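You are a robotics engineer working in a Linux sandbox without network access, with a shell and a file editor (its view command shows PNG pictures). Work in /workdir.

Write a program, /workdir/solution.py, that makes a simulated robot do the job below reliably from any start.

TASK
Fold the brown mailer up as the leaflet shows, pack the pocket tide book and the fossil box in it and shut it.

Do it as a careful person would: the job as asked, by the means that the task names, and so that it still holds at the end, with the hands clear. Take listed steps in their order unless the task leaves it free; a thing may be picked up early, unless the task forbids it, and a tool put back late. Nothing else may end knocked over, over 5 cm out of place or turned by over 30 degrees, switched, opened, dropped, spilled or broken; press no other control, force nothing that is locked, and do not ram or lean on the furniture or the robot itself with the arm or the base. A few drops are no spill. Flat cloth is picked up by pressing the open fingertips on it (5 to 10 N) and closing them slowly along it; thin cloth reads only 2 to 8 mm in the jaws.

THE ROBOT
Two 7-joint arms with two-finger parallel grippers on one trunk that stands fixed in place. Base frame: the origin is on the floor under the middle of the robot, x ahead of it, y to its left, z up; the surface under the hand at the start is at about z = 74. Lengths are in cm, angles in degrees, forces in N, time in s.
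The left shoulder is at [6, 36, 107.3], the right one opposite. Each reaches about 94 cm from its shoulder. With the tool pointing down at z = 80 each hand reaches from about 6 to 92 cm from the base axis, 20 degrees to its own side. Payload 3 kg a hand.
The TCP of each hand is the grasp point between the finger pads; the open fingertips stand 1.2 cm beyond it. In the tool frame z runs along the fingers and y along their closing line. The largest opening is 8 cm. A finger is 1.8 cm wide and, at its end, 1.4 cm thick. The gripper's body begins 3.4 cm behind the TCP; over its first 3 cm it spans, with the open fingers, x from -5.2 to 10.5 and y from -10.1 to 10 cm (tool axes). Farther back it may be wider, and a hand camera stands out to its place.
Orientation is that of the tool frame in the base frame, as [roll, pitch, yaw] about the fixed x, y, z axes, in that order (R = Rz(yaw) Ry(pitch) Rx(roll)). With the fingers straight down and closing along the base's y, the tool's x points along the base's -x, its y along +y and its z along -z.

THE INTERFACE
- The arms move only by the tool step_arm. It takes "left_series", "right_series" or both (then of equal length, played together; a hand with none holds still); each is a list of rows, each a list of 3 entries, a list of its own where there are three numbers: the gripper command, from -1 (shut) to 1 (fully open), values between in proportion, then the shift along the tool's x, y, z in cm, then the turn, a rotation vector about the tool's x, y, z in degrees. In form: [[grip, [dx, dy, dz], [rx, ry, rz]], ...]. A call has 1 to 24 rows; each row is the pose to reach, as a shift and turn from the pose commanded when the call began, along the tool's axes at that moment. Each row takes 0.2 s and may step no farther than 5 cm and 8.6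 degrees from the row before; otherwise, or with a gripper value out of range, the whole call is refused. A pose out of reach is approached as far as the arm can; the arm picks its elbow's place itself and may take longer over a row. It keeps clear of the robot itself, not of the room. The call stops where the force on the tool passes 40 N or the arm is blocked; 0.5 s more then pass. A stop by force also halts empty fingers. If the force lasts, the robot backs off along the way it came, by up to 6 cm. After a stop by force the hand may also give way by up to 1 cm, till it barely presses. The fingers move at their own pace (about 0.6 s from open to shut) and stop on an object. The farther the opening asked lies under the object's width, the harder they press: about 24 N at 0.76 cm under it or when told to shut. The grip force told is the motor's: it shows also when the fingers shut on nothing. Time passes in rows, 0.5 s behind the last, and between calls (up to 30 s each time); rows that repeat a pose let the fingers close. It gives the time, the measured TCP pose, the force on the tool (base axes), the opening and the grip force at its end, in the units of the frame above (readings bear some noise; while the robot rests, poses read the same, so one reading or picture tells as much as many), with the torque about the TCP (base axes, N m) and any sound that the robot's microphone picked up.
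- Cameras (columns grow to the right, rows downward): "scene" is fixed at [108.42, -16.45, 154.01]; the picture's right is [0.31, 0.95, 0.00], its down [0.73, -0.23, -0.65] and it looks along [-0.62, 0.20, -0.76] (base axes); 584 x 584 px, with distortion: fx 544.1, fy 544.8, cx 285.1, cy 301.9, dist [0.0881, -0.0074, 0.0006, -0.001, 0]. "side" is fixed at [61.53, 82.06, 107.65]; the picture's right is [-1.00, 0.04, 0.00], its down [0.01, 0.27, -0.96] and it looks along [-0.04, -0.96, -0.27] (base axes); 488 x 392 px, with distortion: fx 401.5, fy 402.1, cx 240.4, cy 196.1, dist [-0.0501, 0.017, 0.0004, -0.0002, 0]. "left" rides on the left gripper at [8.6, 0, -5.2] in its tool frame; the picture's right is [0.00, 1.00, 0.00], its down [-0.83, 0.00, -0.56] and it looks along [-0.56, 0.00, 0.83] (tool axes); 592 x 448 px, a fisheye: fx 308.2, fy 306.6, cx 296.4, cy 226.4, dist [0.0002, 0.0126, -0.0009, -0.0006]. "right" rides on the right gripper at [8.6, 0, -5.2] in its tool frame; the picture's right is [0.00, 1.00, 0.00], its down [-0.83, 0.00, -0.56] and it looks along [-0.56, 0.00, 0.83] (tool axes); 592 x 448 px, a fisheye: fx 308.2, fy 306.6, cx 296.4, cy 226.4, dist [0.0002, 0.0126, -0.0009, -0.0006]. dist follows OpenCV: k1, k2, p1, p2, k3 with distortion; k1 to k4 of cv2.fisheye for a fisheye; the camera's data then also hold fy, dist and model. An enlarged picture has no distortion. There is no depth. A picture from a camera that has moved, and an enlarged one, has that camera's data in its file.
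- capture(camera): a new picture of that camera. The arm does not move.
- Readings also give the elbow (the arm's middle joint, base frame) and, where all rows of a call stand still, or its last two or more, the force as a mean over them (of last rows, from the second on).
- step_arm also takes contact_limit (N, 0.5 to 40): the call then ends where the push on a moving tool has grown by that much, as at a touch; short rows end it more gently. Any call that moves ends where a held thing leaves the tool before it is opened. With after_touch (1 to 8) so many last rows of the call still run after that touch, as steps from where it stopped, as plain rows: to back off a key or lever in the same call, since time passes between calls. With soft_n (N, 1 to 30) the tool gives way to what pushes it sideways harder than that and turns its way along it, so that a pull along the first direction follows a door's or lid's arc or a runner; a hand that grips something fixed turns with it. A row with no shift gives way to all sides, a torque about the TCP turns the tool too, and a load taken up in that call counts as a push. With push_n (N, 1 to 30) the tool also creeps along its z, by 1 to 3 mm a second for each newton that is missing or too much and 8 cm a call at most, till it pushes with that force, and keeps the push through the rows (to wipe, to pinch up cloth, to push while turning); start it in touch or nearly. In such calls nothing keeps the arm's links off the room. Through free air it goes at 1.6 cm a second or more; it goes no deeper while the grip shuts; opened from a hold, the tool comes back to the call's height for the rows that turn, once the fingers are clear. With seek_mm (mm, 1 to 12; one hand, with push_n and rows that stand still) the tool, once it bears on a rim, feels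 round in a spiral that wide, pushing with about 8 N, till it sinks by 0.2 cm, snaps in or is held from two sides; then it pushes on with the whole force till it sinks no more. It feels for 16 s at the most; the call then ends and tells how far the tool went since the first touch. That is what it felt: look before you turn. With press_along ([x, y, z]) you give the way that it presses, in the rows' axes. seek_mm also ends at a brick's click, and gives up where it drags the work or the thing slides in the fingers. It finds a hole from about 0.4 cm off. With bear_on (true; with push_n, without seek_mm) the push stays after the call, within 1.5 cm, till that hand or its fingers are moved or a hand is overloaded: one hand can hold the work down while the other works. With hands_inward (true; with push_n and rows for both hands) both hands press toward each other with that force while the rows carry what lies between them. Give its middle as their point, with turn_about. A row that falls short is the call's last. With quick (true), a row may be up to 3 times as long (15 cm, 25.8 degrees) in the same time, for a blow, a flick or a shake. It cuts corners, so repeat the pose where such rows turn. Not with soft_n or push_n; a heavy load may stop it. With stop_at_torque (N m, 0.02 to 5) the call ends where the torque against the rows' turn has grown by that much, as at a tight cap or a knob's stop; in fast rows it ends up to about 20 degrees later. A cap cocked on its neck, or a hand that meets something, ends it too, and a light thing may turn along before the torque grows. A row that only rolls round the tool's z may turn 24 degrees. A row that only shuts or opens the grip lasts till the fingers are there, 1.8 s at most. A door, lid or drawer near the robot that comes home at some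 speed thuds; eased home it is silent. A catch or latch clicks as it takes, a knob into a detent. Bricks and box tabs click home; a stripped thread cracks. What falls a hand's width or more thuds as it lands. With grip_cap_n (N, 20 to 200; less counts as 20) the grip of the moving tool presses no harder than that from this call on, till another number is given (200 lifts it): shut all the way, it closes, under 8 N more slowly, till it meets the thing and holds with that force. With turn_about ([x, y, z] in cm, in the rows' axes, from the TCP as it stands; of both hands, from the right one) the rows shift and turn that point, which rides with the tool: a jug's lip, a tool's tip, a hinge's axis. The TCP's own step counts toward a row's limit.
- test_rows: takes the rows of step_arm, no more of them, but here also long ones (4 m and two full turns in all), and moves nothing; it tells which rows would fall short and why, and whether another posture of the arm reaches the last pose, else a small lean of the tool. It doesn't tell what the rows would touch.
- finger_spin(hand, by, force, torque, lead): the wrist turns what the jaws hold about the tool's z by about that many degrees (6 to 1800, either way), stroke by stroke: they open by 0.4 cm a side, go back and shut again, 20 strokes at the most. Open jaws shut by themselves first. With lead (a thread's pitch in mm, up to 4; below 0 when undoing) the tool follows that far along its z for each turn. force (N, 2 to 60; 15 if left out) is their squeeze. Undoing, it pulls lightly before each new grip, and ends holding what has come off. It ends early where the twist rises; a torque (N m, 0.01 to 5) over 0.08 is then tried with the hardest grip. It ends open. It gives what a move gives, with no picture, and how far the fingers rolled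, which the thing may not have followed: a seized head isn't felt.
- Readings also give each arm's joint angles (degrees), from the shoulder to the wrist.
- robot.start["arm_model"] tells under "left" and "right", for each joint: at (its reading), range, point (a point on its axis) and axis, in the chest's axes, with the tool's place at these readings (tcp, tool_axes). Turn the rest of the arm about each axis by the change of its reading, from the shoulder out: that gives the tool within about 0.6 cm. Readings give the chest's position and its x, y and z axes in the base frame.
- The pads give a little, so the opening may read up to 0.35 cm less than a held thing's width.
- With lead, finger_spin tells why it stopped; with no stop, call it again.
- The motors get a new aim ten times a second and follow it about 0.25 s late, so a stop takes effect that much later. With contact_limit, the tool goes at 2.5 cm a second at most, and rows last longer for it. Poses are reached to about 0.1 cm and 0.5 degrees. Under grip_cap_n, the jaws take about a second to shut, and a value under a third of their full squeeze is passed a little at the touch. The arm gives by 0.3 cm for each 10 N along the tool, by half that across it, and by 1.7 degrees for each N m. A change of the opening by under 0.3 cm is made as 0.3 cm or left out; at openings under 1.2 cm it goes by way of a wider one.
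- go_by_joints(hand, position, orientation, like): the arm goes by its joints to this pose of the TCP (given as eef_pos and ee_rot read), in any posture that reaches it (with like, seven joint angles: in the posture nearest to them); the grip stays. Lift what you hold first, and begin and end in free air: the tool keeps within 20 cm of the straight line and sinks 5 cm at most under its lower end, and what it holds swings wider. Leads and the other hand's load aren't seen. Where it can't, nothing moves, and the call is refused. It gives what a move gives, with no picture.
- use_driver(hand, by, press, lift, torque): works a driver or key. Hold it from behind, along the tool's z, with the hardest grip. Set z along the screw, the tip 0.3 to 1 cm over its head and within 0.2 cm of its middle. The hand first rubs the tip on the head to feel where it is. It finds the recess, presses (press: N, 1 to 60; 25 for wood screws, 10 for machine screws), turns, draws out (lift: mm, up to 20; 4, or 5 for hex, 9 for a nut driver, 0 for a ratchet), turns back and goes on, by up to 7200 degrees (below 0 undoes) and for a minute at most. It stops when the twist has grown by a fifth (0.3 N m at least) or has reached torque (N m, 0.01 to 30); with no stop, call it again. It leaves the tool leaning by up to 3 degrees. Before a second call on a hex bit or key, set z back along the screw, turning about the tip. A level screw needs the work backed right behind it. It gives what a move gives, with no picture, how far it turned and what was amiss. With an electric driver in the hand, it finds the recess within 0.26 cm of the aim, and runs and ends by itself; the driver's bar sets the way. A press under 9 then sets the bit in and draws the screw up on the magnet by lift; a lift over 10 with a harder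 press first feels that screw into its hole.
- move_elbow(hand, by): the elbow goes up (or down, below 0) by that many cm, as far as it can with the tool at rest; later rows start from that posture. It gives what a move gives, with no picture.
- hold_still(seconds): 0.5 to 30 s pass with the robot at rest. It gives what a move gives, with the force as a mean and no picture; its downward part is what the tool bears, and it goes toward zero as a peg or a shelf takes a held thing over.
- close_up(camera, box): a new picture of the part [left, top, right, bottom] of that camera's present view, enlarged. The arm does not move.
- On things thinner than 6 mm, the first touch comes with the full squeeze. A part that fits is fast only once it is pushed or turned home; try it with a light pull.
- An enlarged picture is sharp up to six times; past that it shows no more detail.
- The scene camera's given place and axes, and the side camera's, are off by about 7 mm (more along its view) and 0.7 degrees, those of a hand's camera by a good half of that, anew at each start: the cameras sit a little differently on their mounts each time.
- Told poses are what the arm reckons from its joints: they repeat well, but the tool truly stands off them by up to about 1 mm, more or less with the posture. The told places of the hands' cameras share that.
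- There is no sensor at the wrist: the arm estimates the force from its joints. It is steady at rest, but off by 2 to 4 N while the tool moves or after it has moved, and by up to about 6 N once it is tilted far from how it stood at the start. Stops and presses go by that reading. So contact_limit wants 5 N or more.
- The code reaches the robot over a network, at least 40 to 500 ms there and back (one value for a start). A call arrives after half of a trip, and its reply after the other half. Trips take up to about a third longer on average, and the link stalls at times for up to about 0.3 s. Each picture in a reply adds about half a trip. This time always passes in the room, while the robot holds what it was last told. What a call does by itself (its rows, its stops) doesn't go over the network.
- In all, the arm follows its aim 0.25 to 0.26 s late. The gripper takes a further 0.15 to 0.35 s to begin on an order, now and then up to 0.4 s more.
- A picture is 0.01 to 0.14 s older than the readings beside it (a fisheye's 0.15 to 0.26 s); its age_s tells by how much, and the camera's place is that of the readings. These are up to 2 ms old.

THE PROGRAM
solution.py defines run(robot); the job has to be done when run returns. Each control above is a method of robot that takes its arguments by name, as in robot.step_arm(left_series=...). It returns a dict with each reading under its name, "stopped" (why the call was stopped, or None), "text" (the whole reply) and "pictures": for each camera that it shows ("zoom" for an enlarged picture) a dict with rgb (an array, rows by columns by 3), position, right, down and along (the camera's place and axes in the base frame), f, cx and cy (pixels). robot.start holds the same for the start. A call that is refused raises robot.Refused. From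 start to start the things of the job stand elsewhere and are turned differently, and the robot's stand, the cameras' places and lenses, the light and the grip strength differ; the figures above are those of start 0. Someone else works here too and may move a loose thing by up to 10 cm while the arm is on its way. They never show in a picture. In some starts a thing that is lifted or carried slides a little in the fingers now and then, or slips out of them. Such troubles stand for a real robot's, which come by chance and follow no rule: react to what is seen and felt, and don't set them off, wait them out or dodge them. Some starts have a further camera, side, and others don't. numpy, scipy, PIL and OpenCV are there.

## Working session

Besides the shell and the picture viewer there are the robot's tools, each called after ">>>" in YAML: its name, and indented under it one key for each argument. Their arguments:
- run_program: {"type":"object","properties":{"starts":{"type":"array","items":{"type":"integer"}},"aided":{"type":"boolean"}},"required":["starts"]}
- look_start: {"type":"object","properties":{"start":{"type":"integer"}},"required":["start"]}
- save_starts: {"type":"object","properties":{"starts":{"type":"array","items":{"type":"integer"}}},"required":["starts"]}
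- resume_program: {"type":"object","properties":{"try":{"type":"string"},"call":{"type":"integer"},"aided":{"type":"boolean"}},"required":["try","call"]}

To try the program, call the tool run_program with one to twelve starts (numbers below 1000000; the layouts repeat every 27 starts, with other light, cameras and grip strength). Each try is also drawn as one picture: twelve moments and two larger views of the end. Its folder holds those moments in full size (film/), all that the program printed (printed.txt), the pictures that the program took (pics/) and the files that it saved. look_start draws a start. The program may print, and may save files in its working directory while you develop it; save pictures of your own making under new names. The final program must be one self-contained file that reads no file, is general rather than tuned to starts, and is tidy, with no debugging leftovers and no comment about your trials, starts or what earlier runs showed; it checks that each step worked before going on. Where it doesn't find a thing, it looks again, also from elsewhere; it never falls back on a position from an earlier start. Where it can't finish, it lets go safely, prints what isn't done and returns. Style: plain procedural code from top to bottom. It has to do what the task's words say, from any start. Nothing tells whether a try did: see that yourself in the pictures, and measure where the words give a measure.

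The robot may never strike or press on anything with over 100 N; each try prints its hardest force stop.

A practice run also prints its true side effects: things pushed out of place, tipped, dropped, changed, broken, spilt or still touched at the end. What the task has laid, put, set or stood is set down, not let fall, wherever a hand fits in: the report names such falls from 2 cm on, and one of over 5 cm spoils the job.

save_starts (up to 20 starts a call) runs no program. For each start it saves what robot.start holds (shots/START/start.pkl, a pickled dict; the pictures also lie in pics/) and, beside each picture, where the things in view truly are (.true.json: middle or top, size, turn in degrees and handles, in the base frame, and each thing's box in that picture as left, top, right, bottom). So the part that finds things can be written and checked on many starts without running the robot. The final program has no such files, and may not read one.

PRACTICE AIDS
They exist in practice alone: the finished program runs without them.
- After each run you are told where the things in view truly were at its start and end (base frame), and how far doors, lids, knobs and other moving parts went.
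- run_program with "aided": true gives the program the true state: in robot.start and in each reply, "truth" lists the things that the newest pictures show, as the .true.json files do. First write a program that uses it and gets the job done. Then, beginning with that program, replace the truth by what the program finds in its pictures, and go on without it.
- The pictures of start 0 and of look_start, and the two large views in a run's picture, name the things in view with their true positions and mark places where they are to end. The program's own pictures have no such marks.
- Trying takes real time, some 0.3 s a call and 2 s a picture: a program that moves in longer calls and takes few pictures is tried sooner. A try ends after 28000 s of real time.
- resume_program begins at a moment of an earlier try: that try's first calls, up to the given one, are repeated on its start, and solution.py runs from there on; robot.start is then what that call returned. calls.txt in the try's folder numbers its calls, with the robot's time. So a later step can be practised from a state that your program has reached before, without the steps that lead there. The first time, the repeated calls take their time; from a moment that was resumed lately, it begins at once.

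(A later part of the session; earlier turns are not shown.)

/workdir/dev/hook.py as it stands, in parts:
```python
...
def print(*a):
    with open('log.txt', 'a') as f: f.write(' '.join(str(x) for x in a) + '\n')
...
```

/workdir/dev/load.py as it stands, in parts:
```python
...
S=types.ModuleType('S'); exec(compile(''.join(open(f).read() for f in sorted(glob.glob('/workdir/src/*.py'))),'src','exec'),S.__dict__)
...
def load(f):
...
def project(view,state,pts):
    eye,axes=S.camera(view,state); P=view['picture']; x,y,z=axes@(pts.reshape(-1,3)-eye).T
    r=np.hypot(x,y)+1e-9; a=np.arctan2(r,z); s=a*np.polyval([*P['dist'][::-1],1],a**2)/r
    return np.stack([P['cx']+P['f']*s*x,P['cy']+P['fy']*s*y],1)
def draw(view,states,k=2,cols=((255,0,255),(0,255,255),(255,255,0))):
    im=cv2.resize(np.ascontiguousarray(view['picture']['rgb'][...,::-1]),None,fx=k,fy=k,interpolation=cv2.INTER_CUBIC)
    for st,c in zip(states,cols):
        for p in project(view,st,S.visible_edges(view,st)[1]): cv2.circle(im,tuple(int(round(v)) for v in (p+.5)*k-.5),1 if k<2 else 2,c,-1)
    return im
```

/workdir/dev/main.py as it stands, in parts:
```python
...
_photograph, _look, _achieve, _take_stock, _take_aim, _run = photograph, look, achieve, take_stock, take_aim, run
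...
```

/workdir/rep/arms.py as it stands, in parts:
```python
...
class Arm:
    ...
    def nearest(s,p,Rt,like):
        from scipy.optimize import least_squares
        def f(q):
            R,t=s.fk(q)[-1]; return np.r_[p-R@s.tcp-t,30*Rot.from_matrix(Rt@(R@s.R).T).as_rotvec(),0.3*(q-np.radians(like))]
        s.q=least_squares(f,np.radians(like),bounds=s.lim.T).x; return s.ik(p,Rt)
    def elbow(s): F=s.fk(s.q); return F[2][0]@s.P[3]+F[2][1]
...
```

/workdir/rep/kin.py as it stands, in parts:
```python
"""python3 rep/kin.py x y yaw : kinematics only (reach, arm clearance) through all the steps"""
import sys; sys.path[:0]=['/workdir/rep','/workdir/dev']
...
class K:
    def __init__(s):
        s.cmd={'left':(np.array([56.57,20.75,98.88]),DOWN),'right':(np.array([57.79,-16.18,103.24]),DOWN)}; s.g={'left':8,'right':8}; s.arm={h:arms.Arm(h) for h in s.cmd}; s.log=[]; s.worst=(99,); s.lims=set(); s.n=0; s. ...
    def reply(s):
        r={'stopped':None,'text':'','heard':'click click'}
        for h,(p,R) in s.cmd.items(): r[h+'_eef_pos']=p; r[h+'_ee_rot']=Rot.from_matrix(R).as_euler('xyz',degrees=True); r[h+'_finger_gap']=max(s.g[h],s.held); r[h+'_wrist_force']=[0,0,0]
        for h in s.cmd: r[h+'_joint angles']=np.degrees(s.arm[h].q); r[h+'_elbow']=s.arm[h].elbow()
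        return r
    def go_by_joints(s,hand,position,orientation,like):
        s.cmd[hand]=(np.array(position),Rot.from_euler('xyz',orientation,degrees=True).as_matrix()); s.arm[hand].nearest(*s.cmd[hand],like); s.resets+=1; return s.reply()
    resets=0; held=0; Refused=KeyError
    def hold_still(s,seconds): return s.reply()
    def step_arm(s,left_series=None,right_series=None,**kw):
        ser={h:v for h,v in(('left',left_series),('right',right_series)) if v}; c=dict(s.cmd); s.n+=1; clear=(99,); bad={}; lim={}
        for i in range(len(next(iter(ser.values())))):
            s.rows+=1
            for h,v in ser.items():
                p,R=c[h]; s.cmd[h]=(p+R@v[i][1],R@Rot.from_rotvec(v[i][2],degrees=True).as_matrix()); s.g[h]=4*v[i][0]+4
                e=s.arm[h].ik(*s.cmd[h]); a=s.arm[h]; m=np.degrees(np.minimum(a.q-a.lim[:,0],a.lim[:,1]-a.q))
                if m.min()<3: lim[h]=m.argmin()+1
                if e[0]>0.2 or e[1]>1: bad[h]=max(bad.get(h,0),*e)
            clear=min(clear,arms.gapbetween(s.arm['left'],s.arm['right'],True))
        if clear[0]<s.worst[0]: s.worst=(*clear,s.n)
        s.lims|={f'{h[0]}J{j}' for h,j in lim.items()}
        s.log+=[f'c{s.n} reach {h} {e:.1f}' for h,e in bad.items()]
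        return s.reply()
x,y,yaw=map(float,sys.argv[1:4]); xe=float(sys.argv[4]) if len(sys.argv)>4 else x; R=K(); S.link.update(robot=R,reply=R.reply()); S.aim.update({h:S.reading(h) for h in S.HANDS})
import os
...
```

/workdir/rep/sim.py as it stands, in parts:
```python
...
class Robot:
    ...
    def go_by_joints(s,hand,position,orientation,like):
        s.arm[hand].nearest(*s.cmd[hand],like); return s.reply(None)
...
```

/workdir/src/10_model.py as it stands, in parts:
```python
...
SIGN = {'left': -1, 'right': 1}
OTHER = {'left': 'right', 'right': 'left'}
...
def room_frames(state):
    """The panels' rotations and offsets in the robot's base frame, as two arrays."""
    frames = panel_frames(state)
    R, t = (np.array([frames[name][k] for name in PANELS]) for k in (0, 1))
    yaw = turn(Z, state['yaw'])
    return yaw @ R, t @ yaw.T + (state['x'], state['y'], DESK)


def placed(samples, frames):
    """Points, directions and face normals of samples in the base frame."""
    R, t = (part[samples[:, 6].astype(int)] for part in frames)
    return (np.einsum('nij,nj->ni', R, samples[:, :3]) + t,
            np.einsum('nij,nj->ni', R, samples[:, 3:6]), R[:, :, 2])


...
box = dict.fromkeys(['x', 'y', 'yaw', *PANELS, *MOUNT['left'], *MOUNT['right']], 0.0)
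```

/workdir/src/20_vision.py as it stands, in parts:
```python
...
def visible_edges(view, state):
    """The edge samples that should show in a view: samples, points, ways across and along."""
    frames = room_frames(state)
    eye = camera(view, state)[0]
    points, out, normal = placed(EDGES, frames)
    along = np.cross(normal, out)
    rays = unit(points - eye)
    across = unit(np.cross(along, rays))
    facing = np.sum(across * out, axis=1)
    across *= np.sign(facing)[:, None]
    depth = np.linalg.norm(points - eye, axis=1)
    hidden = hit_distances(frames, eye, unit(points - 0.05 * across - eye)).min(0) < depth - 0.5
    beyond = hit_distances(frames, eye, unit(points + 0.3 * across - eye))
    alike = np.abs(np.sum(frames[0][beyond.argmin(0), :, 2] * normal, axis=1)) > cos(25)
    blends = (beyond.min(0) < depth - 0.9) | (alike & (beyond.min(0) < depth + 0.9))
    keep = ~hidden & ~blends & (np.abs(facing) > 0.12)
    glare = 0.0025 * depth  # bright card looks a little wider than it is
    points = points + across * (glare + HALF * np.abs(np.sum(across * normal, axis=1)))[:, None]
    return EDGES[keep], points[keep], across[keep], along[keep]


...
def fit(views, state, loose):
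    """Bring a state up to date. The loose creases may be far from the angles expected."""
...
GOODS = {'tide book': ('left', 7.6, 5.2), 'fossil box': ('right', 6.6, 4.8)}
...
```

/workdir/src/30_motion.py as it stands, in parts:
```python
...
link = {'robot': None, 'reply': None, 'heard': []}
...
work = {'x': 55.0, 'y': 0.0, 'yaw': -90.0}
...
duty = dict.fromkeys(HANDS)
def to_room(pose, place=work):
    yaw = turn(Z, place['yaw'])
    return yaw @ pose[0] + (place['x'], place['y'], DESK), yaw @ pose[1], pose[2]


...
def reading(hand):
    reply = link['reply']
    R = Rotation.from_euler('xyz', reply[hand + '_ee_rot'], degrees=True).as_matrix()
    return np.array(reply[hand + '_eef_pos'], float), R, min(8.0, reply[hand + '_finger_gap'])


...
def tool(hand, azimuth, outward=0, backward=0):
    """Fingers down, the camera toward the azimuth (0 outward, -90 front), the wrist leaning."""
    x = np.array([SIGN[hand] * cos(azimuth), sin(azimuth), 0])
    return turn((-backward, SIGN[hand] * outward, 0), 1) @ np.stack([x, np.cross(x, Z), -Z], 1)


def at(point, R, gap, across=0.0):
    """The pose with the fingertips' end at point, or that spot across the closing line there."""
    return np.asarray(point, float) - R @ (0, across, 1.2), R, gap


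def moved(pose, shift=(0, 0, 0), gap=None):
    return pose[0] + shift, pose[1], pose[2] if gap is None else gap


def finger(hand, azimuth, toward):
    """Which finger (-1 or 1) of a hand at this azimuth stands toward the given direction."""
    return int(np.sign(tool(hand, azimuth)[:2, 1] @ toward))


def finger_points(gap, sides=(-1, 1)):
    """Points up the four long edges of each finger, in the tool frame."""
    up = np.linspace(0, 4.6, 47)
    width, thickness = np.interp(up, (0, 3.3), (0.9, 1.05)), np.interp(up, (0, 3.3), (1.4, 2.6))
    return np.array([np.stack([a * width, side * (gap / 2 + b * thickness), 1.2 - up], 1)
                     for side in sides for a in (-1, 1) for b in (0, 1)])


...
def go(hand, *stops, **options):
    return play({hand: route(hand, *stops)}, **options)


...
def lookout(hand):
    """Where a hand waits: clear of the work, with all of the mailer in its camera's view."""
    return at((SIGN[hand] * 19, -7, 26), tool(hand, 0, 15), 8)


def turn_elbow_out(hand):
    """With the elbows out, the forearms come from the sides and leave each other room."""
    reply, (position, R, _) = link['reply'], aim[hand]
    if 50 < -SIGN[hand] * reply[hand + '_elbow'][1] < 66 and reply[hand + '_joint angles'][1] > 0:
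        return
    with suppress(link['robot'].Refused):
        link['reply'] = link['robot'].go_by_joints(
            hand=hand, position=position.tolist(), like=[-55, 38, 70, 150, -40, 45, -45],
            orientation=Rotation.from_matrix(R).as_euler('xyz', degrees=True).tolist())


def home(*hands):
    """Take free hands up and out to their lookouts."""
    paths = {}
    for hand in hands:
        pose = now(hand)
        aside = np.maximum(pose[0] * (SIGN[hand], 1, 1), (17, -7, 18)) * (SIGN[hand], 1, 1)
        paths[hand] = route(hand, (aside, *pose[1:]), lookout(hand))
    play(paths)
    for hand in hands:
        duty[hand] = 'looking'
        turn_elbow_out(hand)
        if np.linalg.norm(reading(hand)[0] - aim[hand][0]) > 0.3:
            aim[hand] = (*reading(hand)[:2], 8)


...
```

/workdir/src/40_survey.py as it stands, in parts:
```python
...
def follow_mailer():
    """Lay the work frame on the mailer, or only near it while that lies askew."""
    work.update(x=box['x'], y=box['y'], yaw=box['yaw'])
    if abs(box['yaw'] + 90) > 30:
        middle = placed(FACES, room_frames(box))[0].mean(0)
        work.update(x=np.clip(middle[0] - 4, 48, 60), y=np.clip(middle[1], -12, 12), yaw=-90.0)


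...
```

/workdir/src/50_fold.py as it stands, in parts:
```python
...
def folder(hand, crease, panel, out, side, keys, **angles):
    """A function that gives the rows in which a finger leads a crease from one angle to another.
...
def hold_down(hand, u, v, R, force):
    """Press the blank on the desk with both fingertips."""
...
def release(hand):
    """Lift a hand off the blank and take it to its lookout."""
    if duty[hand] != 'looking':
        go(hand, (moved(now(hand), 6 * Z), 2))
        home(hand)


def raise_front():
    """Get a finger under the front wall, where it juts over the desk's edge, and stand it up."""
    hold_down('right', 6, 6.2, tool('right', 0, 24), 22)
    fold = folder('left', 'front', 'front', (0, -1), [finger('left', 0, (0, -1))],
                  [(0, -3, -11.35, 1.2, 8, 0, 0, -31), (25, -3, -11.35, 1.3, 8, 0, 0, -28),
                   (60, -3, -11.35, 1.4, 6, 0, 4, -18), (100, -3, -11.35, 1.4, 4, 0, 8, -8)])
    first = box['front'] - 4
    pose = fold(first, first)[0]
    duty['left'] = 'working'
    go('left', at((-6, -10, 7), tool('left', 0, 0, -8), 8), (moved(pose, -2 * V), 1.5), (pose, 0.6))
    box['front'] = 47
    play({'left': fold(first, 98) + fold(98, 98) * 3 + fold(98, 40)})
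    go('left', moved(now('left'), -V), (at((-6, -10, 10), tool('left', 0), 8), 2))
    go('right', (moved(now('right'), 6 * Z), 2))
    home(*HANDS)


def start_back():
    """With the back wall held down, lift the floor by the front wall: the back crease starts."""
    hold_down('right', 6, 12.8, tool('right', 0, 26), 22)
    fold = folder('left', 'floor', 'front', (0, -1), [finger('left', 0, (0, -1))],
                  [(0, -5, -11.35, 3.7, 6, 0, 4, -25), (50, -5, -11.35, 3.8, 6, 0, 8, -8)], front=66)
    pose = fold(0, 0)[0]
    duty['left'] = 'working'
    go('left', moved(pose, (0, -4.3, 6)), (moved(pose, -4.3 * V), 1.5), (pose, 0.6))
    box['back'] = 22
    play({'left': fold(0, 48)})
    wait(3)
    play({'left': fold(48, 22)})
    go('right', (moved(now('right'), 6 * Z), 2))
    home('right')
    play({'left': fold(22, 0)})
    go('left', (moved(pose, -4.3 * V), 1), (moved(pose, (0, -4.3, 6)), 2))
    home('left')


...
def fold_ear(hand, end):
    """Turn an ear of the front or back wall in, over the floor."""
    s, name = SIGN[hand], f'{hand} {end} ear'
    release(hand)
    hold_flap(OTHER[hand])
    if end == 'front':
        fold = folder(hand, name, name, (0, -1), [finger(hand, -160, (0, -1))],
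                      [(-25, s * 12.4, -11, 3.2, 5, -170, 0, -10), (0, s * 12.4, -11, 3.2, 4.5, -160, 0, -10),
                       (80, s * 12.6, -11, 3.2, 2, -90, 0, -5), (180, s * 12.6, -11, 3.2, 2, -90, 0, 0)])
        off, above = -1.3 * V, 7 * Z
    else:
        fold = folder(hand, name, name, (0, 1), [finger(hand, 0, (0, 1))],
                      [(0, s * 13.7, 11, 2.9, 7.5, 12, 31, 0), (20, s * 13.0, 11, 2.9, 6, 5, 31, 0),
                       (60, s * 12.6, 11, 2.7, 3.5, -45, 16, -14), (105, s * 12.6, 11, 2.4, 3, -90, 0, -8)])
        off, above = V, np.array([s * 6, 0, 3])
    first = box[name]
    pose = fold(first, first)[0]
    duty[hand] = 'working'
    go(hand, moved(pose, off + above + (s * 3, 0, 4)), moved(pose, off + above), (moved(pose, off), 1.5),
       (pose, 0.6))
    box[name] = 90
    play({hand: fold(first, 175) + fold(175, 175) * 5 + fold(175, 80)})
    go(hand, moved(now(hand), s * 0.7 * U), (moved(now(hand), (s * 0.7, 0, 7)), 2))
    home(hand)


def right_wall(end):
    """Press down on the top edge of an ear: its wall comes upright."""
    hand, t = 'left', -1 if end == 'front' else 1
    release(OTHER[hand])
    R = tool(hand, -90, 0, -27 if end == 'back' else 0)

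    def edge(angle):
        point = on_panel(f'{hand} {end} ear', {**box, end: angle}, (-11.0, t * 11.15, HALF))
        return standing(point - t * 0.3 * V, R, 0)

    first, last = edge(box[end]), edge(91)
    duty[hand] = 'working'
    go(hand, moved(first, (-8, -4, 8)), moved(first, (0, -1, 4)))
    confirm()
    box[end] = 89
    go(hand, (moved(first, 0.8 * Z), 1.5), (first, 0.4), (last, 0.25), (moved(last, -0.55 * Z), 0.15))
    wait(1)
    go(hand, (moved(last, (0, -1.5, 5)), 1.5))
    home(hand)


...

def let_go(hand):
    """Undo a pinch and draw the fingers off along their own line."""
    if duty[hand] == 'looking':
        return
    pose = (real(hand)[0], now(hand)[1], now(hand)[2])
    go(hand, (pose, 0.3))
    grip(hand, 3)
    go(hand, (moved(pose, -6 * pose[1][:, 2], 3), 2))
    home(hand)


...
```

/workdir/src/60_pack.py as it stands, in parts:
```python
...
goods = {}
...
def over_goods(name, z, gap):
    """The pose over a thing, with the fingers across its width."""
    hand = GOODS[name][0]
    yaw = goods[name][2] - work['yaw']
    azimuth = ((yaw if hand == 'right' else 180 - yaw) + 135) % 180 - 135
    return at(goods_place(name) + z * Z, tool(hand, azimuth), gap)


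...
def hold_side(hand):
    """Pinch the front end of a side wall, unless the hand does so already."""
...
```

```bash
cd /workdir && python3 - <<'E'
s=open('rep/kin.py').read()
head=s[:s.index('x,y,yaw=map')]
head=head.replace("if m.min()<3: lim[h]=m.argmin()+1","s.margin=min(s.margin,(m.min(),f'{h[0]}J{m.argmin()+1}c{s.n}')); s.q2=min(s.q2,np.degrees(a.q[1]))").replace("resets=0; held=0;","resets=0; held=0; margin=(99,''); q2=99;")
body='''
def chain(a):
    x,y,yaw,only=a; R=K(); out={}; S.link.update(robot=R,reply=R.reply()); S.aim.update({h:S.reading(h) for h in S.HANDS}); S.duty.update(left=None,right=None)
    S.box.update(dict.fromkeys(S.PANELS,0.0)); S.look=lambda *a:0; S.photograph=lambda *h:[None]*len(h); S.box.update(x=x,y=y,yaw=yaw); S.follow_mailer(); S.home(*S.HANDS)
    def aim(name): S.duty[S.GOODS[name][0]]='working'; S.go(S.GOODS[name][0],S.over_goods(name,14,8))
    S.take_aim=aim; S.spot_goods=lambda *a:None; S.goods.update({'tide book':(66,30,20,.8),'fossil box':(60,-35,-15,.8)})
    def do(f,*a,held=0,**st):
        R.n=0; R.worst=(99,); R.held=held; R.log=[]; R.margin=(99,''); R.q2=99
        if not only or f in only: getattr(S,f)(*a); out[' '.join([f,*a])]=(R.margin,R.q2,R.worst,R.log)
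        S.box.update({k.replace('_',' '):v for k,v in st.items()})
    do('raise_front',front=47); do('start_back',back=20); do('raise_back',back=45); do('overbend_front',front=89); do('overbend_back',back=91,left_front_ear=-14,right_front_ear=-14,left_back_ear=-23,right_back_ear=-23)
    for h in S.HANDS:
        for e in('back','front'): do('fold_ear',h,e); S.box[e]=76
    S.box.update(back=70,front=74); S.box.update({k:90 for k in S.PANELS if 'ear' in k}); S.release('left')
    for e in('back','front'): do('right_wall',e); S.box[e]=89
    for h in S.HANDS: do('raise_side',h,held=.25); S.box[h+' outer']=47; do('roll_side',h,held=.25); S.box[h+' outer']=90
    for n in S.GOODS: do('pack',n,held=S.GOODS[n][2])
    for h in S.HANDS: do('fold_wing',h,held=.9)
    do('crease_tuck',held=.9,tuck=16); do('shut_lid'); return out
if __name__=='__main__':
    from multiprocessing import Pool
    only=sys.argv[1:]; P=[(47,0,-90),(47.5,5,-97),(47.5,-5,-83),(50,2,-94),(50,-4,-88),(53,6,-96),(53,-5,-84),(54.5,0,-90)]
    with Pool(2) as p: res=p.map(chain,[(*a,only) for a in P])
    for k in res[0]:
        print(k.ljust(22),'lim',' '.join('%3.0f%s'%(r[k][0][0],r[k][0][1][:3]) for r in res),'| q2 %.0f'%min(r[k][1] for r in res),'| arms %.1f %s~%s'%min(r[k][2] for r in res)[:3],*[f'P{i}:{r[k][3][-1]}' for i,r in enumerate(res) if r[k][3]])
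'''
open('rep/grid.py','w').write(head+body)
E
time python3 rep/grid.py
```

```text
raise_front            lim  17lJ4  17lJ4  18lJ4  21rJ4  23rJ4  24lJ4  26lJ4  28lJ4 | q2 13 | arms 5.7 block~palm
start_back             lim   0lJ3   0lJ3   0lJ3   0lJ3   0lJ3   0lJ3   5lJ3  16lJ4 | q2 -43 | arms 9.0 l6~block P1:c10 reach left 15.6 P5:c10 reach left 1.7
raise_back             lim  17rJ4  17rJ4  18lJ4  20rJ4  20rJ3  24lJ2  26lJ2  24lJ2 | q2 -48 | arms 1.1 palm~fore
overbend_front         lim   0lJ3  15lJ4  17lJ4  19lJ4  21lJ4  22lJ4  24lJ4  25lJ4 | q2 -33 | arms 6.3 block~block
overbend_back          lim  16lJ4  21lJ4  17lJ4  23lJ4  22lJ4  27lJ2  25lJ4  24lJ2 | q2 31 | arms 2.4 palm~block
fold_ear left back     lim  15lJ4  20lJ4  16lJ4  22lJ4  21lJ4  28lJ6  25lJ4  28lJ6 | q2 -36 | arms 6.1 palm~block
fold_ear left front    lim   0lJ3   0lJ3   0lJ3   0lJ3   0lJ3   0lJ3   0lJ3   0lJ3 | q2 -36 | arms 6.7 palm~block P0:c2 reach left 2.0 P2:c2 reach left 4.8
fold_ear right back    lim  17lJ4  16rJ4  16lJ4  21rJ4  22rJ4  27rJ4  27lJ4  30rJ4 | q2 -28 | arms 6.6 block~palm
fold_ear right front   lim   0rJ3   0rJ3   0rJ3   0rJ3   0rJ3   0rJ3   0rJ3   0rJ3 | q2 -35 | arms 7.1 block~palm P0:c2 reach right 2.4 P1:c2 reach right 5.1 P2:c3 reach right 2.0 P3:c2 reach right 1.4
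right_wall back        lim   0lJ3   9lJ6   0lJ3  10lJ3  19lJ3  14lJ7  20lJ3  15lJ7 | q2 -41 | arms 17.7 J~block
right_wall front       lim  10lJ3  14lJ4   8lJ3  19lJ4  22lJ4  23lJ4  25lJ4  26lJ4 | q2 -24 | arms 14.4 l6~block
raise_side left        lim  14rJ4  13rJ6  15lJ4  17rJ4  18rJ4  23rJ6  26lJ4  29rJ4 | q2 -28 | arms 3.9 palm~block
roll_side left         lim  12rJ4  11rJ4  16rJ4  14rJ4  17rJ4  24rJ4  26lJ4  27rJ4 | q2 -31 | arms 3.1 palm~palm
raise_side right       lim  16rJ4  15rJ4   0lJ6  19rJ4  20lJ6  26rJ4  18lJ6  29lJ4 | q2 -28 | arms 3.9 block~palm
roll_side right        lim  15lJ4  17rJ4  14lJ6  21rJ4  20lJ4  26lJ4  23lJ4  27lJ4 | q2 -31 | arms 3.2 palm~palm
pack tide book         lim  19lJ4  21lJ4  19lJ4  24lJ4  24lJ4  28lJ4  27lJ4  30lJ4 | q2 -19 | arms 12.2 J~block
pack fossil box        lim  19rJ4  19rJ4  21rJ4  23rJ4  23rJ4  28rJ4  30rJ4  31rJ4 | q2 15 | arms 12.2 block~J
fold_wing left         lim   0lJ2   0lJ2   0lJ2   0lJ2   0lJ2   0lJ2   0lJ2   0lJ2 | q2 -29 | arms 6.9 palm~palm
fold_wing right        lim   0rJ2   0rJ2   0rJ2   0rJ2   0rJ2   0lJ3   0rJ2   0rJ2 | q2 -32 | arms 6.9 palm~palm
crease_tuck            lim   8lJ3  10lJ4  10lJ3  12lJ3  12lJ3   0lJ3  13lJ3  11lJ3 | q2 -32 | arms 2.7 J~J
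shut_lid               lim  18rJ4  18rJ4  22rJ4  22rJ4  23rJ4  27rJ4  28rJ4  30rJ4 | q2 6 | arms 9.2 block~J
real	0m20.389s
user	0m35.498s
sys	0m0.155s
```

```bash
cd /workdir && python3 - <<'E'
p='src/30_motion.py'; s=open(p).read()
s=s.replace("if 50 < -SIGN[hand] * reply[hand + '_elbow'][1] < 66 and reply[hand + '_joint angles'][1] > 0:","if 55 < -SIGN[hand] * reply[hand + '_elbow'][1] and -85 < reply[hand + '_joint angles'][1] < 0:")
s=s.replace("like=[-55, 38, 70, 150, -40, 45, -45]","like=[95, -58, -72, 145, -48, 62, -38]")
open(p,'w').write(s)
E
time python3 rep/grid.py
```

```text
raise_front            lim   0lJ1   6rJ1   0lJ1   0lJ1   0lJ1   6rJ1   0lJ1   0lJ1 | q2 -86 | arms 5.7 block~palm
start_back             lim   6lJ1   0lJ5   0lJ1   0lJ1   9lJ1   0lJ1   9lJ1   0lJ1 | q2 -77 | arms 9.2 palm~palm P1:c10 reach left 12.1 P3:c10 reach left 0.7 P5:c10 reach left 1.4
raise_back             lim   0rJ1   0rJ1   0rJ1   0rJ1   0rJ1   0rJ1   0rJ1   0rJ1 | q2 -91 | arms 3.9 palm~fore
overbend_front         lim  13lJ4   0lJ1   0lJ1   0lJ1   0lJ1   5lJ1   0lJ1   0lJ1 | q2 -82 | arms 6.3 block~block
overbend_back          lim   4lJ1   5lJ1   0lJ1   0lJ1   0lJ1   0lJ1   0lJ1   0lJ1 | q2 -99 | arms 2.4 palm~block P4:c7 reach left 4.2 P6:c7 reach left 8.0 P7:c7 reach left 2.7
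fold_ear left back     lim   0lJ1   0lJ1   1lJ2   0lJ1   6lJ1   7lJ2   0lJ1   0lJ1 | q2 -98 | arms 6.1 palm~block P1:c6 reach left 15.6
fold_ear left front    lim   0lJ3   3lJ7   0lJ3   4lJ7   0lJ7   0lJ1   0lJ1   0lJ1 | q2 -81 | arms 6.7 palm~block P5:c3 reach left 6.0 P6:c3 reach left 15.6 P7:c3 reach left 10.8
fold_ear right back    lim   1rJ1   0rJ1   0rJ1   1rJ1   0rJ1   0rJ1   0rJ1   0rJ1 | q2 -80 | arms 6.6 block~palm
fold_ear right front   lim   0rJ3   0rJ3   5rJ7   0rJ3   0rJ7   0rJ1  18rJ4   0rJ1 | q2 -70 | arms 7.1 block~palm P5:c3 reach right 16.7 P7:c3 reach right 11.4
right_wall back        lim  15lJ4   0lJ1  16lJ4   0lJ1   0lJ1   0lJ1   8lJ1   3lJ1 | q2 -64 | arms 17.7 J~block
right_wall front       lim   0lJ1  10lJ1  17lJ4   5lJ1   0lJ1  22lJ4   4lJ1   1lJ1 | q2 -63 | arms 13.2 l6~block
raise_side left        lim   0lJ1   1rJ1   0lJ1   0lJ1   0lJ1   0lJ1   2lJ1   0lJ1 | q2 -85 | arms 3.9 palm~block
roll_side left         lim   0lJ1   1rJ1   0lJ1   2lJ1   0lJ1   9lJ1   0lJ1   0lJ1 | q2 -83 | arms 3.1 palm~palm
raise_side right       lim   0rJ1   0rJ1   2rJ1   0rJ1   2rJ1   4rJ1   8rJ1   0rJ1 | q2 -74 | arms 3.9 block~palm
roll_side right        lim   0rJ1   0rJ1   8rJ1   0rJ1   5rJ1   2rJ1   0rJ1   0rJ1 | q2 -69 | arms 3.1 palm~palm
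pack tide book         lim   0lJ1   0lJ1   0lJ1   0lJ1   0lJ1   0lJ1   0lJ1   0lJ1 | q2 -74 | arms 12.2 J~block
pack fossil box        lim   0rJ1   0rJ1   3rJ1   0rJ1   0rJ1   0rJ1   0rJ1   0rJ1 | q2 -75 | arms 12.2 block~J
fold_wing left         lim   0lJ2   0lJ2   0lJ2   0lJ2   0lJ2   0lJ2   0lJ2   0lJ2 | q2 -99 | arms 6.9 palm~palm
fold_wing right        lim   0rJ2   0rJ2   0rJ2   0rJ2   0rJ1   0rJ2   0lJ1   0lJ1 | q2 -99 | arms 6.9 palm~palm
crease_tuck            lim   0rJ1   0rJ1   2rJ1   5rJ1   0lJ1   0lJ1   0lJ1   0lJ1 | q2 -64 | arms 2.7 J~J
shut_lid               lim   0rJ1   0rJ1   7rJ1   0rJ1   2rJ1   0rJ1   1rJ1   0rJ1 | q2 -99 | arms 9.2 block~J P5:c5 reach right 1.3 P7:c4 reach right 2.9
real	0m16.475s
user	0m31.052s
sys	0m0.091s
```

```bash
cd /workdir && python3 - <<'E'
p='src/30_motion.py'; s=open(p).read()
a=s.index('def turn_elbow_out'); b=s.index('def home(')
s=s[:a]+'''ELBOW_OUT = (-90, 58, 108, 147, -48, 62, -38)  # the forearms leave each other room
ELBOW_UP = (10, 5, 10, 145, -10, 35, -70)  # suits a wrist that leans or turns toward the robot


def take_posture(hand, joints):
    """Swing an arm at its lookout into the posture nearest to these joint angles."""
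    position, R, _ = aim[hand]
    if np.abs(np.subtract(link['reply'][hand + '_joint angles'], joints)[:3]).max() < 25:
        return
    with suppress(link['robot'].Refused):
        link['reply'] = link['robot'].go_by_joints(
            hand=hand, position=position.tolist(), like=list(joints),
            orientation=Rotation.from_matrix(R).as_euler('xyz', degrees=True).tolist())


'''+s[b:]
s=s.replace("turn_elbow_out(hand)","take_posture(hand, ELBOW_OUT)")
open(p,'w').write(s)
p='src/50_fold.py'; s=open(p).read()
s=s.replace("""    hold_down('right', 6, 12.8, tool('right', 0, 26), 22)""","""    take_posture('left', ELBOW_UP)
    hold_down('right', 6, 12.8, tool('right', 0, 26), 22)""")
s=s.replace("""    if end == 'front':
        fold = folder""","""    if end == 'front':
        take_posture(hand, ELBOW_UP)
        fold = folder""")
s=s.replace("""    release(OTHER[hand])
    R = tool(hand, -90, 0, -27""","""    release(OTHER[hand])
    take_posture(hand, ELBOW_UP)
    R = tool(hand, -90, 0, -27""")
open(p,'w').write(s)
E
time python3 rep/grid.py; python3 - <<'E'
import sys; sys.path[:0]=['/workdir/rep','/workdir/dev']
import arms,numpy as np
from load import S
for x,y,yaw in((47,0,-90),(50,2,-94),(54,-5,-84)):
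  S.work.update(x=x,y=y,yaw=yaw)
  for h in S.HANDS:
    a=arms.Arm(h); p,R,_=S.to_room(S.lookout(h))
    for like in(S.ELBOW_UP,S.ELBOW_OUT): a.nearest(p,R,like); print(np.degrees(a.q).round(),a.elbow().round(),end=' ')
    print()
E
```

```text
raise_front            lim  17lJ4  17lJ4  18lJ4  22rJ4  23rJ4  25lJ4  25rJ2  28rJ2 | q2 15 | arms 5.7 block~palm
start_back             lim   5lJ4   0lJ3   9lJ4  10lJ4  13lJ4   0lJ1  17lJ4  17lJ4 | q2 -34 | arms 9.0 l6~block P1:c10 reach left 15.6
raise_back             lim  17rJ4  17rJ4  19lJ4  21rJ4  21rJ4  20lJ2  24lJ2  20lJ2 | q2 -41 | arms 3.8 palm~fore
overbend_front         lim  15lJ4  16lJ4  17lJ4  20lJ4  22lJ4  24lJ4  25lJ4  27lJ4 | q2 8 | arms 6.3 block~block
overbend_back          lim  17lJ4  21lJ4  17lJ4  24lJ4  23lJ4  23lJ2  24lJ2  22lJ2 | q2 35 | arms 2.4 palm~block
fold_ear left back     lim  15lJ4  20lJ4  16lJ4  23lJ4  21lJ4  29lJ6  24lJ4  28lJ6 | q2 -36 | arms 6.1 palm~block
fold_ear left front    lim   0lJ3   0lJ7   0lJ3   0lJ7   0lJ3   0lJ7   0lJ7   0lJ7 | q2 -33 | arms 6.7 palm~block P4:c2 reach left 0.3
fold_ear right back    lim  17lJ4  16rJ4  16lJ4  22rJ4  24rJ4  26rJ4  20rJ2  24rJ2 | q2 -27 | arms 6.6 block~palm
fold_ear right front   lim   0rJ3   0rJ3   0rJ7   0rJ3   0rJ7   0rJ7   0rJ7   0rJ7 | q2 -30 | arms 7.1 block~palm
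right_wall back        lim  11lJ4   8lJ1  12lJ4   7lJ7   7lJ7  20lJ6  10lJ7  23lJ4 | q2 -35 | arms 12.3 l6~block
right_wall front       lim  12lJ4  13lJ4  15lJ4  17lJ4  19lJ4  21lJ4  23lJ4  24lJ4 | q2 -28 | arms 17.6 J~block
raise_side left        lim  14rJ4  13rJ6  16lJ4  17rJ4  22rJ4  25rJ6  25rJ2  29lJ4 | q2 -31 | arms 3.9 palm~block
roll_side left         lim  12rJ4  11rJ4  17lJ4  14rJ4  21rJ4  24rJ4  27lJ4  28rJ4 | q2 -30 | arms 3.1 palm~palm
raise_side right       lim  16rJ4  15rJ4   0lJ6  19rJ4  22rJ4  22lJ2  12lJ6  28lJ2 | q2 -28 | arms 3.9 block~palm
roll_side right        lim  14lJ4  17rJ4  14lJ6  21rJ4  21lJ4  27rJ4  24lJ4  28lJ4 | q2 -30 | arms 3.2 palm~palm
pack tide book         lim  18lJ4  21lJ4  19lJ4  25lJ4  25lJ4  30lJ4  28lJ4  31lJ4 | q2 8 | arms 12.2 J~block
pack fossil box        lim  19rJ4  19rJ4  22rJ4  23rJ4  23rJ4  28rJ4  31rJ4  30rJ4 | q2 17 | arms 12.2 block~J
fold_wing left         lim   0lJ2   0lJ2   0lJ2   0lJ2   0lJ2   0lJ2   0lJ2   0lJ2 | q2 -25 | arms 6.9 palm~palm
fold_wing right        lim   0rJ2   0rJ2   0rJ2   0rJ2   0rJ2   0lJ3   0rJ2   0rJ2 | q2 -32 | arms 6.9 palm~palm
crease_tuck            lim   8lJ3  10lJ4  10lJ3  12lJ3  12lJ3   0lJ3  13lJ3  11lJ3 | q2 -32 | arms 2.7 J~J
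shut_lid               lim  19rJ4  18rJ4  22rJ4  22rJ4  23rJ4  28rJ4  28rJ4  31rJ4 | q2 6 | arms 9.2 block~J
[ 23. -28.  -1. 158.  19.  46. -81.] [ -1.  39. 139.] [-94.  61. 115. 155. -48.  60. -31.] [ 12.  62. 126.] 
[ 23. -28.  -1. 158.  19.  46. -81.] [ -1. -39. 139.] [-94.  61. 115. 155. -48.  60. -31.] [ 12. -62. 126.] 
[ 18. -21.  -3. 151.  19.  48. -90.] [  3.  37. 140.] [-92.  60. 110. 148. -48.  63. -40.] [ 13.  62. 125.] 
[ 23. -23.   2. 154.  21.  44. -76.] [  1. -38. 140.] [-89.  56. 113. 152. -48.  56. -26.] [ 14. -60. 128.] 
[ 20. -16.   7. 147.  22.  42. -73.] [  5.  35. 140.] [-79.  50. 107. 145. -47.  53. -23.] [ 18.  57. 129.] 
[ 13. -13.  -3. 144.  19.  50. -98.] [  7. -36. 140.] [-89.  60. 105. 141. -48.  65. -48.] [ 14. -62. 125.] 
real	0m14.909s
user	0m28.925s
sys	0m0.087s
```

```bash
cd /workdir && python3 - <<'E'
p='src/30_motion.py'; s=open(p).read()
s=s.replace("ELBOW_UP = (10, 5, 10, 145, -10, 35, -70)","ELBOW_UP = (18, -20, 0, 151, 20, 46, -83)")
open(p,'w').write(s)
p='src/50_fold.py'; s=open(p).read()
s=s.replace("""[finger(hand, -160, (0, -1))],
                      [(-25, s * 12.4, -11, 3.2, 5, -170, 0, -10), (0, s * 12.4, -11, 3.2, 4.5, -160, 0, -10),
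                       (80, s * 12.6, -11, 3.2, 2, -90, 0, -5), (180""","""[finger(hand, -140, (0, -1))],
                      [(0, s * 12.4, -11, 3.2, 4.5, -140, 0, -6),
                       (80, s * 12.6, -11, 3.2, 2, -90, 0, -5), (180""")
s=s.replace("""    duty['left'] = 'working'
    go('left', moved(pose, (0, -4.3, 6)), (moved(pose, -4.3 * V), 1.5), (pose, 0.6))""","""    above = at((-6, -9.5, 9), tool('left', 0, 4, -4), 6)
    duty['left'] = 'working'
    go('left', above, (moved(pose, -4.3 * V), 1.5), (pose, 0.6))""")
s=s.replace("go('left', (moved(pose, -4.3 * V), 1), (moved(pose, (0, -4.3, 6)), 2))","go('left', (moved(pose, -4.3 * V), 1), (above, 2))")
open(p,'w').write(s)
p='src/60_pack.py'; s=open(p).read()
s=s.replace("""    let_go(hand)
    hold_side(OTHER[hand])
    fold = folder""","""    let_go(hand)
    take_posture(hand, ELBOW_UP)
    hold_side(OTHER[hand])
    fold = folder""")
open(p,'w').write(s)
E
python3 rep/grid.py | grep -E "start_back|ear|wing|tuck"; python3 - <<'E'
import sys; sys.path[:0]=['/workdir/rep','/workdir/dev']
from load import *
fold = S.folder('left', 'floor', 'front', (0, -1), [S.finger('left', 0, (0, -1))],[(0, -5, -11.35, 3.7, 6, 0, 4, -25), (50, -5, -11.35, 3.8, 6, 0, 8, -8)], front=66)
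p=fold(0,0)[0]; print(p[0], (S.finger_points(6)[:,0]@p[1].T+p[0]).round(1))
E
```

```text
start_back             lim   0lJ5   3lJ6  16lJ4   9lJ6  21lJ4   9lJ6  23rJ2  19lJ6 | q2 -27 | arms 7.8 fore~fore P0:c10 reach left 9.4
fold_ear left back     lim  15lJ4  20lJ4  16lJ4  23lJ4  21lJ4  29lJ6  24lJ4  28lJ6 | q2 -36 | arms 6.1 palm~block
fold_ear left front    lim   0lJ7   0lJ7   0lJ7   1lJ7   0lJ7  19lJ4   0lJ7  10lJ7 | q2 -28 | arms 6.7 palm~block
fold_ear right back    lim  19rJ4  16rJ4  19lJ4  22rJ4  24rJ4  26rJ4  20rJ2  24rJ2 | q2 -27 | arms 6.6 block~palm
fold_ear right front   lim   0rJ7   0rJ7   0rJ7   0rJ7   0rJ7   0rJ7  19rJ7   7rJ7 | q2 -28 | arms 7.1 block~palm
fold_wing left         lim  13rJ4   2rJ7  13rJ4   9rJ7  12rJ3  11rJ7  22rJ4  21rJ7 | q2 -28 | arms 6.9 palm~palm
fold_wing right        lim  13lJ4   2rJ7   7rJ4   9rJ7  10rJ4  11rJ7  12lJ7  19rJ4 | q2 -30 | arms 6.9 palm~palm
crease_tuck            lim  13lJ4  14lJ4  16lJ4  12lJ4  14lJ3  20lJ4  12lJ7  19lJ4 | q2 -30 | arms 2.7 J~J
[-5.04 -4.42  4.33] [[-4.  -6.6  2. ]
 [-4.  -7.9  1.4]
 [-5.8 -6.6  1.9]
 [-5.8 -7.9  1.3]
 [-4.1 -1.2  4.6]
 [-4.1  0.1  5.2]
 [-5.9 -1.2  4.4]
 [-5.9  0.1  5. ]]
```

```bash
cd /workdir && cat > dev/vv.py <<'E'
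import sys; sys.path.insert(0,'dev')
from load import *
ims=[]
for a in sys.argv[1:]:
    run,n=a.split(':'); d=load(glob.glob(f'runs/{run}/v{int(n):03d}_*.pkl')[0]); T={**d['box'],**d['T']}
    for v in d['views'][-2:]:
        im=draw(v,[d['box'],T],3); c=project(v,T,S.placed(S.FACES,S.room_frames(T))[0]); m=((c.min(0)+c.max(0))/2*3).astype(int)
        x0=np.clip(m[0]-320,0,im.shape[1]-640); y0=np.clip(m[1]-300,0,im.shape[0]-600); ims.append(im[y0:y0+600,x0:x0+640])
while len(ims)%2: ims.append(ims[0]*0)
cv2.imwrite('tmp/vv.png',np.vstack([np.hstack(ims[i:i+2]) for i in range(0,len(ims),2)]))
E
python3 dev/vv.py 064_start7:11 064_start0:13 064_start7:29 064_start7:34
```

```text
(no output)
```

View /workdir/tmp/vv.png

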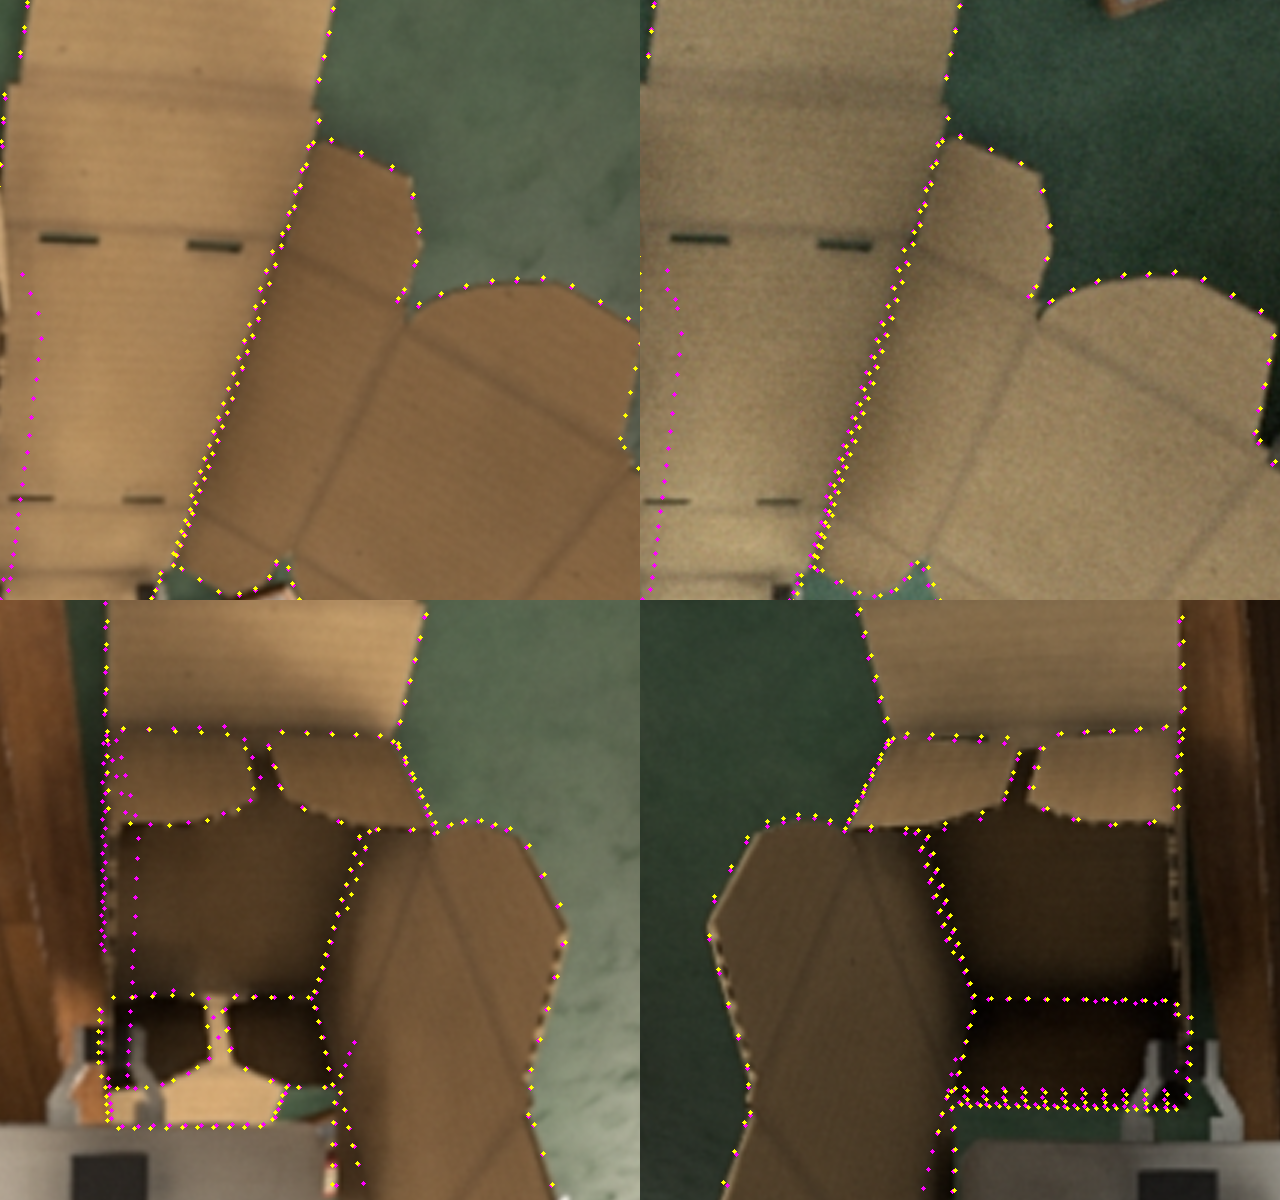

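```bash
cd /workdir && cat > dev/ev.py <<'E'
"""python3 dev/ev.py runs... : refit all recorded looks with each standing crease loose (prior off by +-12) and compare with the truth"""
import sys; sys.path.insert(0,'dev')
from load import *
from multiprocessing import Pool
cv2.setNumThreads(1)
def one(f):
    d=load(f); T=d['T']; out=[]
    if 'x' not in T: return out
    base={**d['box'],**T}; rng=np.random.default_rng(len(f)+int(f[-12:-9]))
    names=set(d['loose'])
    if not any(base[h+' inner']>30 for h in S.HANDS): names|={n for n in('front','back') if base[n]>10}
    if int(f[-12:-9])%3==0: names|={n for n in S.PANELS if n in T and ('ear' in n or 'wing' in n or 'outer' in n or n in('lid','tuck')) and abs(T[n])>8 and not('ear' in n and base[n.split()[0]+' outer']>60) and not('outer' in n and T[n]>80)}
    for n in names:
        if n not in T: continue
        st={**base,n:T[n]+rng.choice([-12,12]),'x':T['x']+rng.normal(0,.25),'y':T['y']+rng.normal(0,.25),'yaw':T['yaw']+rng.normal(0,.5)}
        r=S.fit(d['views'],st,[n]); out.append((n,r[n]-T[n],T[n],f.split('/')[1][:10]+':'+f[-12:-9],''.join(v['hand'][0] for v in d['views']),np.hypot(r['x']-T['x'],r['y']-T['y']),r['yaw']-T['yaw']))
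    return out
if __name__=='__main__':
    F=[f for r in sys.argv[1:] for f in sorted(glob.glob(f'runs/{r}*/v*_look.pkl'))]
    with Pool(2) as p: R=[x for o in p.map(one,F,4) for x in o]
    for n in sorted({r[0] for r in R}):
        e=np.array([r[1] for r in R if r[0]==n]); print(n.ljust(16),len(e),'med %.1f'%np.median(e),'rms<6 %.1f'%np.sqrt(np.mean(e[abs(e)<6]**2)),'bad',np.sum(abs(e)>=6),' '.join(f'{r[3][2:].replace("_start","s")}{r[4]}:{r[2]:.0f}{r[1]:+.0f}' for r in R if r[0]==n and abs(r[1])>=6)[:230])
    print('pos rms %.2f max %.2f yaw rms %.2f'%(np.sqrt(np.mean([r[5]**2 for r in R])),max(r[5] for r in R),np.sqrt(np.mean([r[6]**2 for r in R]))))
E
export OMP_NUM_THREADS=1 OPENBLAS_NUM_THREADS=1; time python3 dev/ev.py 064; sed -i 's/(np.abs(facing) > 0.12)/(np.abs(facing) > 0.015)/' src/20_vision.py;  python3 dev/ev.py 064
```

```text
back             36 med -0.3 rms<6 0.6 bad 0 
front            44 med 0.7 rms<6 1.1 bad 6 4s0:013l:88+12 4s7:011l:88+12 4s7:012l:88+14 4s7:013l:88+14 4s7:028l:89+9 4s7:029l:90+8
left back ear    12 med -1.5 rms<6 2.8 bad 1 4s0:021r:90+11
left front ear   13 med -0.3 rms<6 2.6 bad 0 
left outer       2 med 0.8 rms<6 0.8 bad 0 
left wing        8 med 6.6 rms<6 3.5 bad 5 4s0:018l:-14+10 4s0:021r:-14+12 4s7:048r:92-14 4s7:051l:92+24 4s7:054lr:92+20
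lid              3 med -0.2 rms<6 0.5 bad 0 
right back ear   14 med -0.3 rms<6 1.6 bad 1 4s7:012l:-18-8
right front ear  13 med -1.2 rms<6 1.9 bad 1 4s7:018r:-13-12
right outer      2 med 1.4 rms<6 1.9 bad 0 
right wing       2 med 6.1 rms<6 4.8 bad 1 4s7:051l:93+7
tuck             3 med -1.4 rms<6 1.7 bad 0 
pos rms 0.15 max 0.32 yaw rms 0.33
back             36 med -0.4 rms<6 0.6 bad 0 
front            44 med 0.5 rms<6 1.1 bad 2 4s7:028l:89+9 4s7:029l:90+8
left back ear    12 med -0.2 rms<6 2.7 bad 1 4s0:021r:90+11
left front ear   13 med -0.4 rms<6 2.4 bad 0 
left outer       2 med 0.7 rms<6 0.7 bad 0 
left wing        8 med 6.6 rms<6 3.6 bad 5 4s0:018l:-14+9 4s0:021r:-14+12 4s7:048r:92-14 4s7:051l:92+23 4s7:054lr:92+20
lid              3 med -0.2 rms<6 0.6 bad 0 
right back ear   14 med -0.3 rms<6 2.0 bad 1 4s0:015l:-30+9
right front ear  13 med -0.6 rms<6 1.7 bad 0 
right outer      2 med 1.4 rms<6 1.8 bad 0 
right wing       2 med 6.6 rms<6 4.2 bad 1 4s7:051l:93+9
tuck             3 med -1.9 rms<6 1.9 bad 0 
pos rms 0.16 max 0.32 yaw rms 0.32
real	0m16.061s
user	0m30.171s
sys	0m0.233s
```

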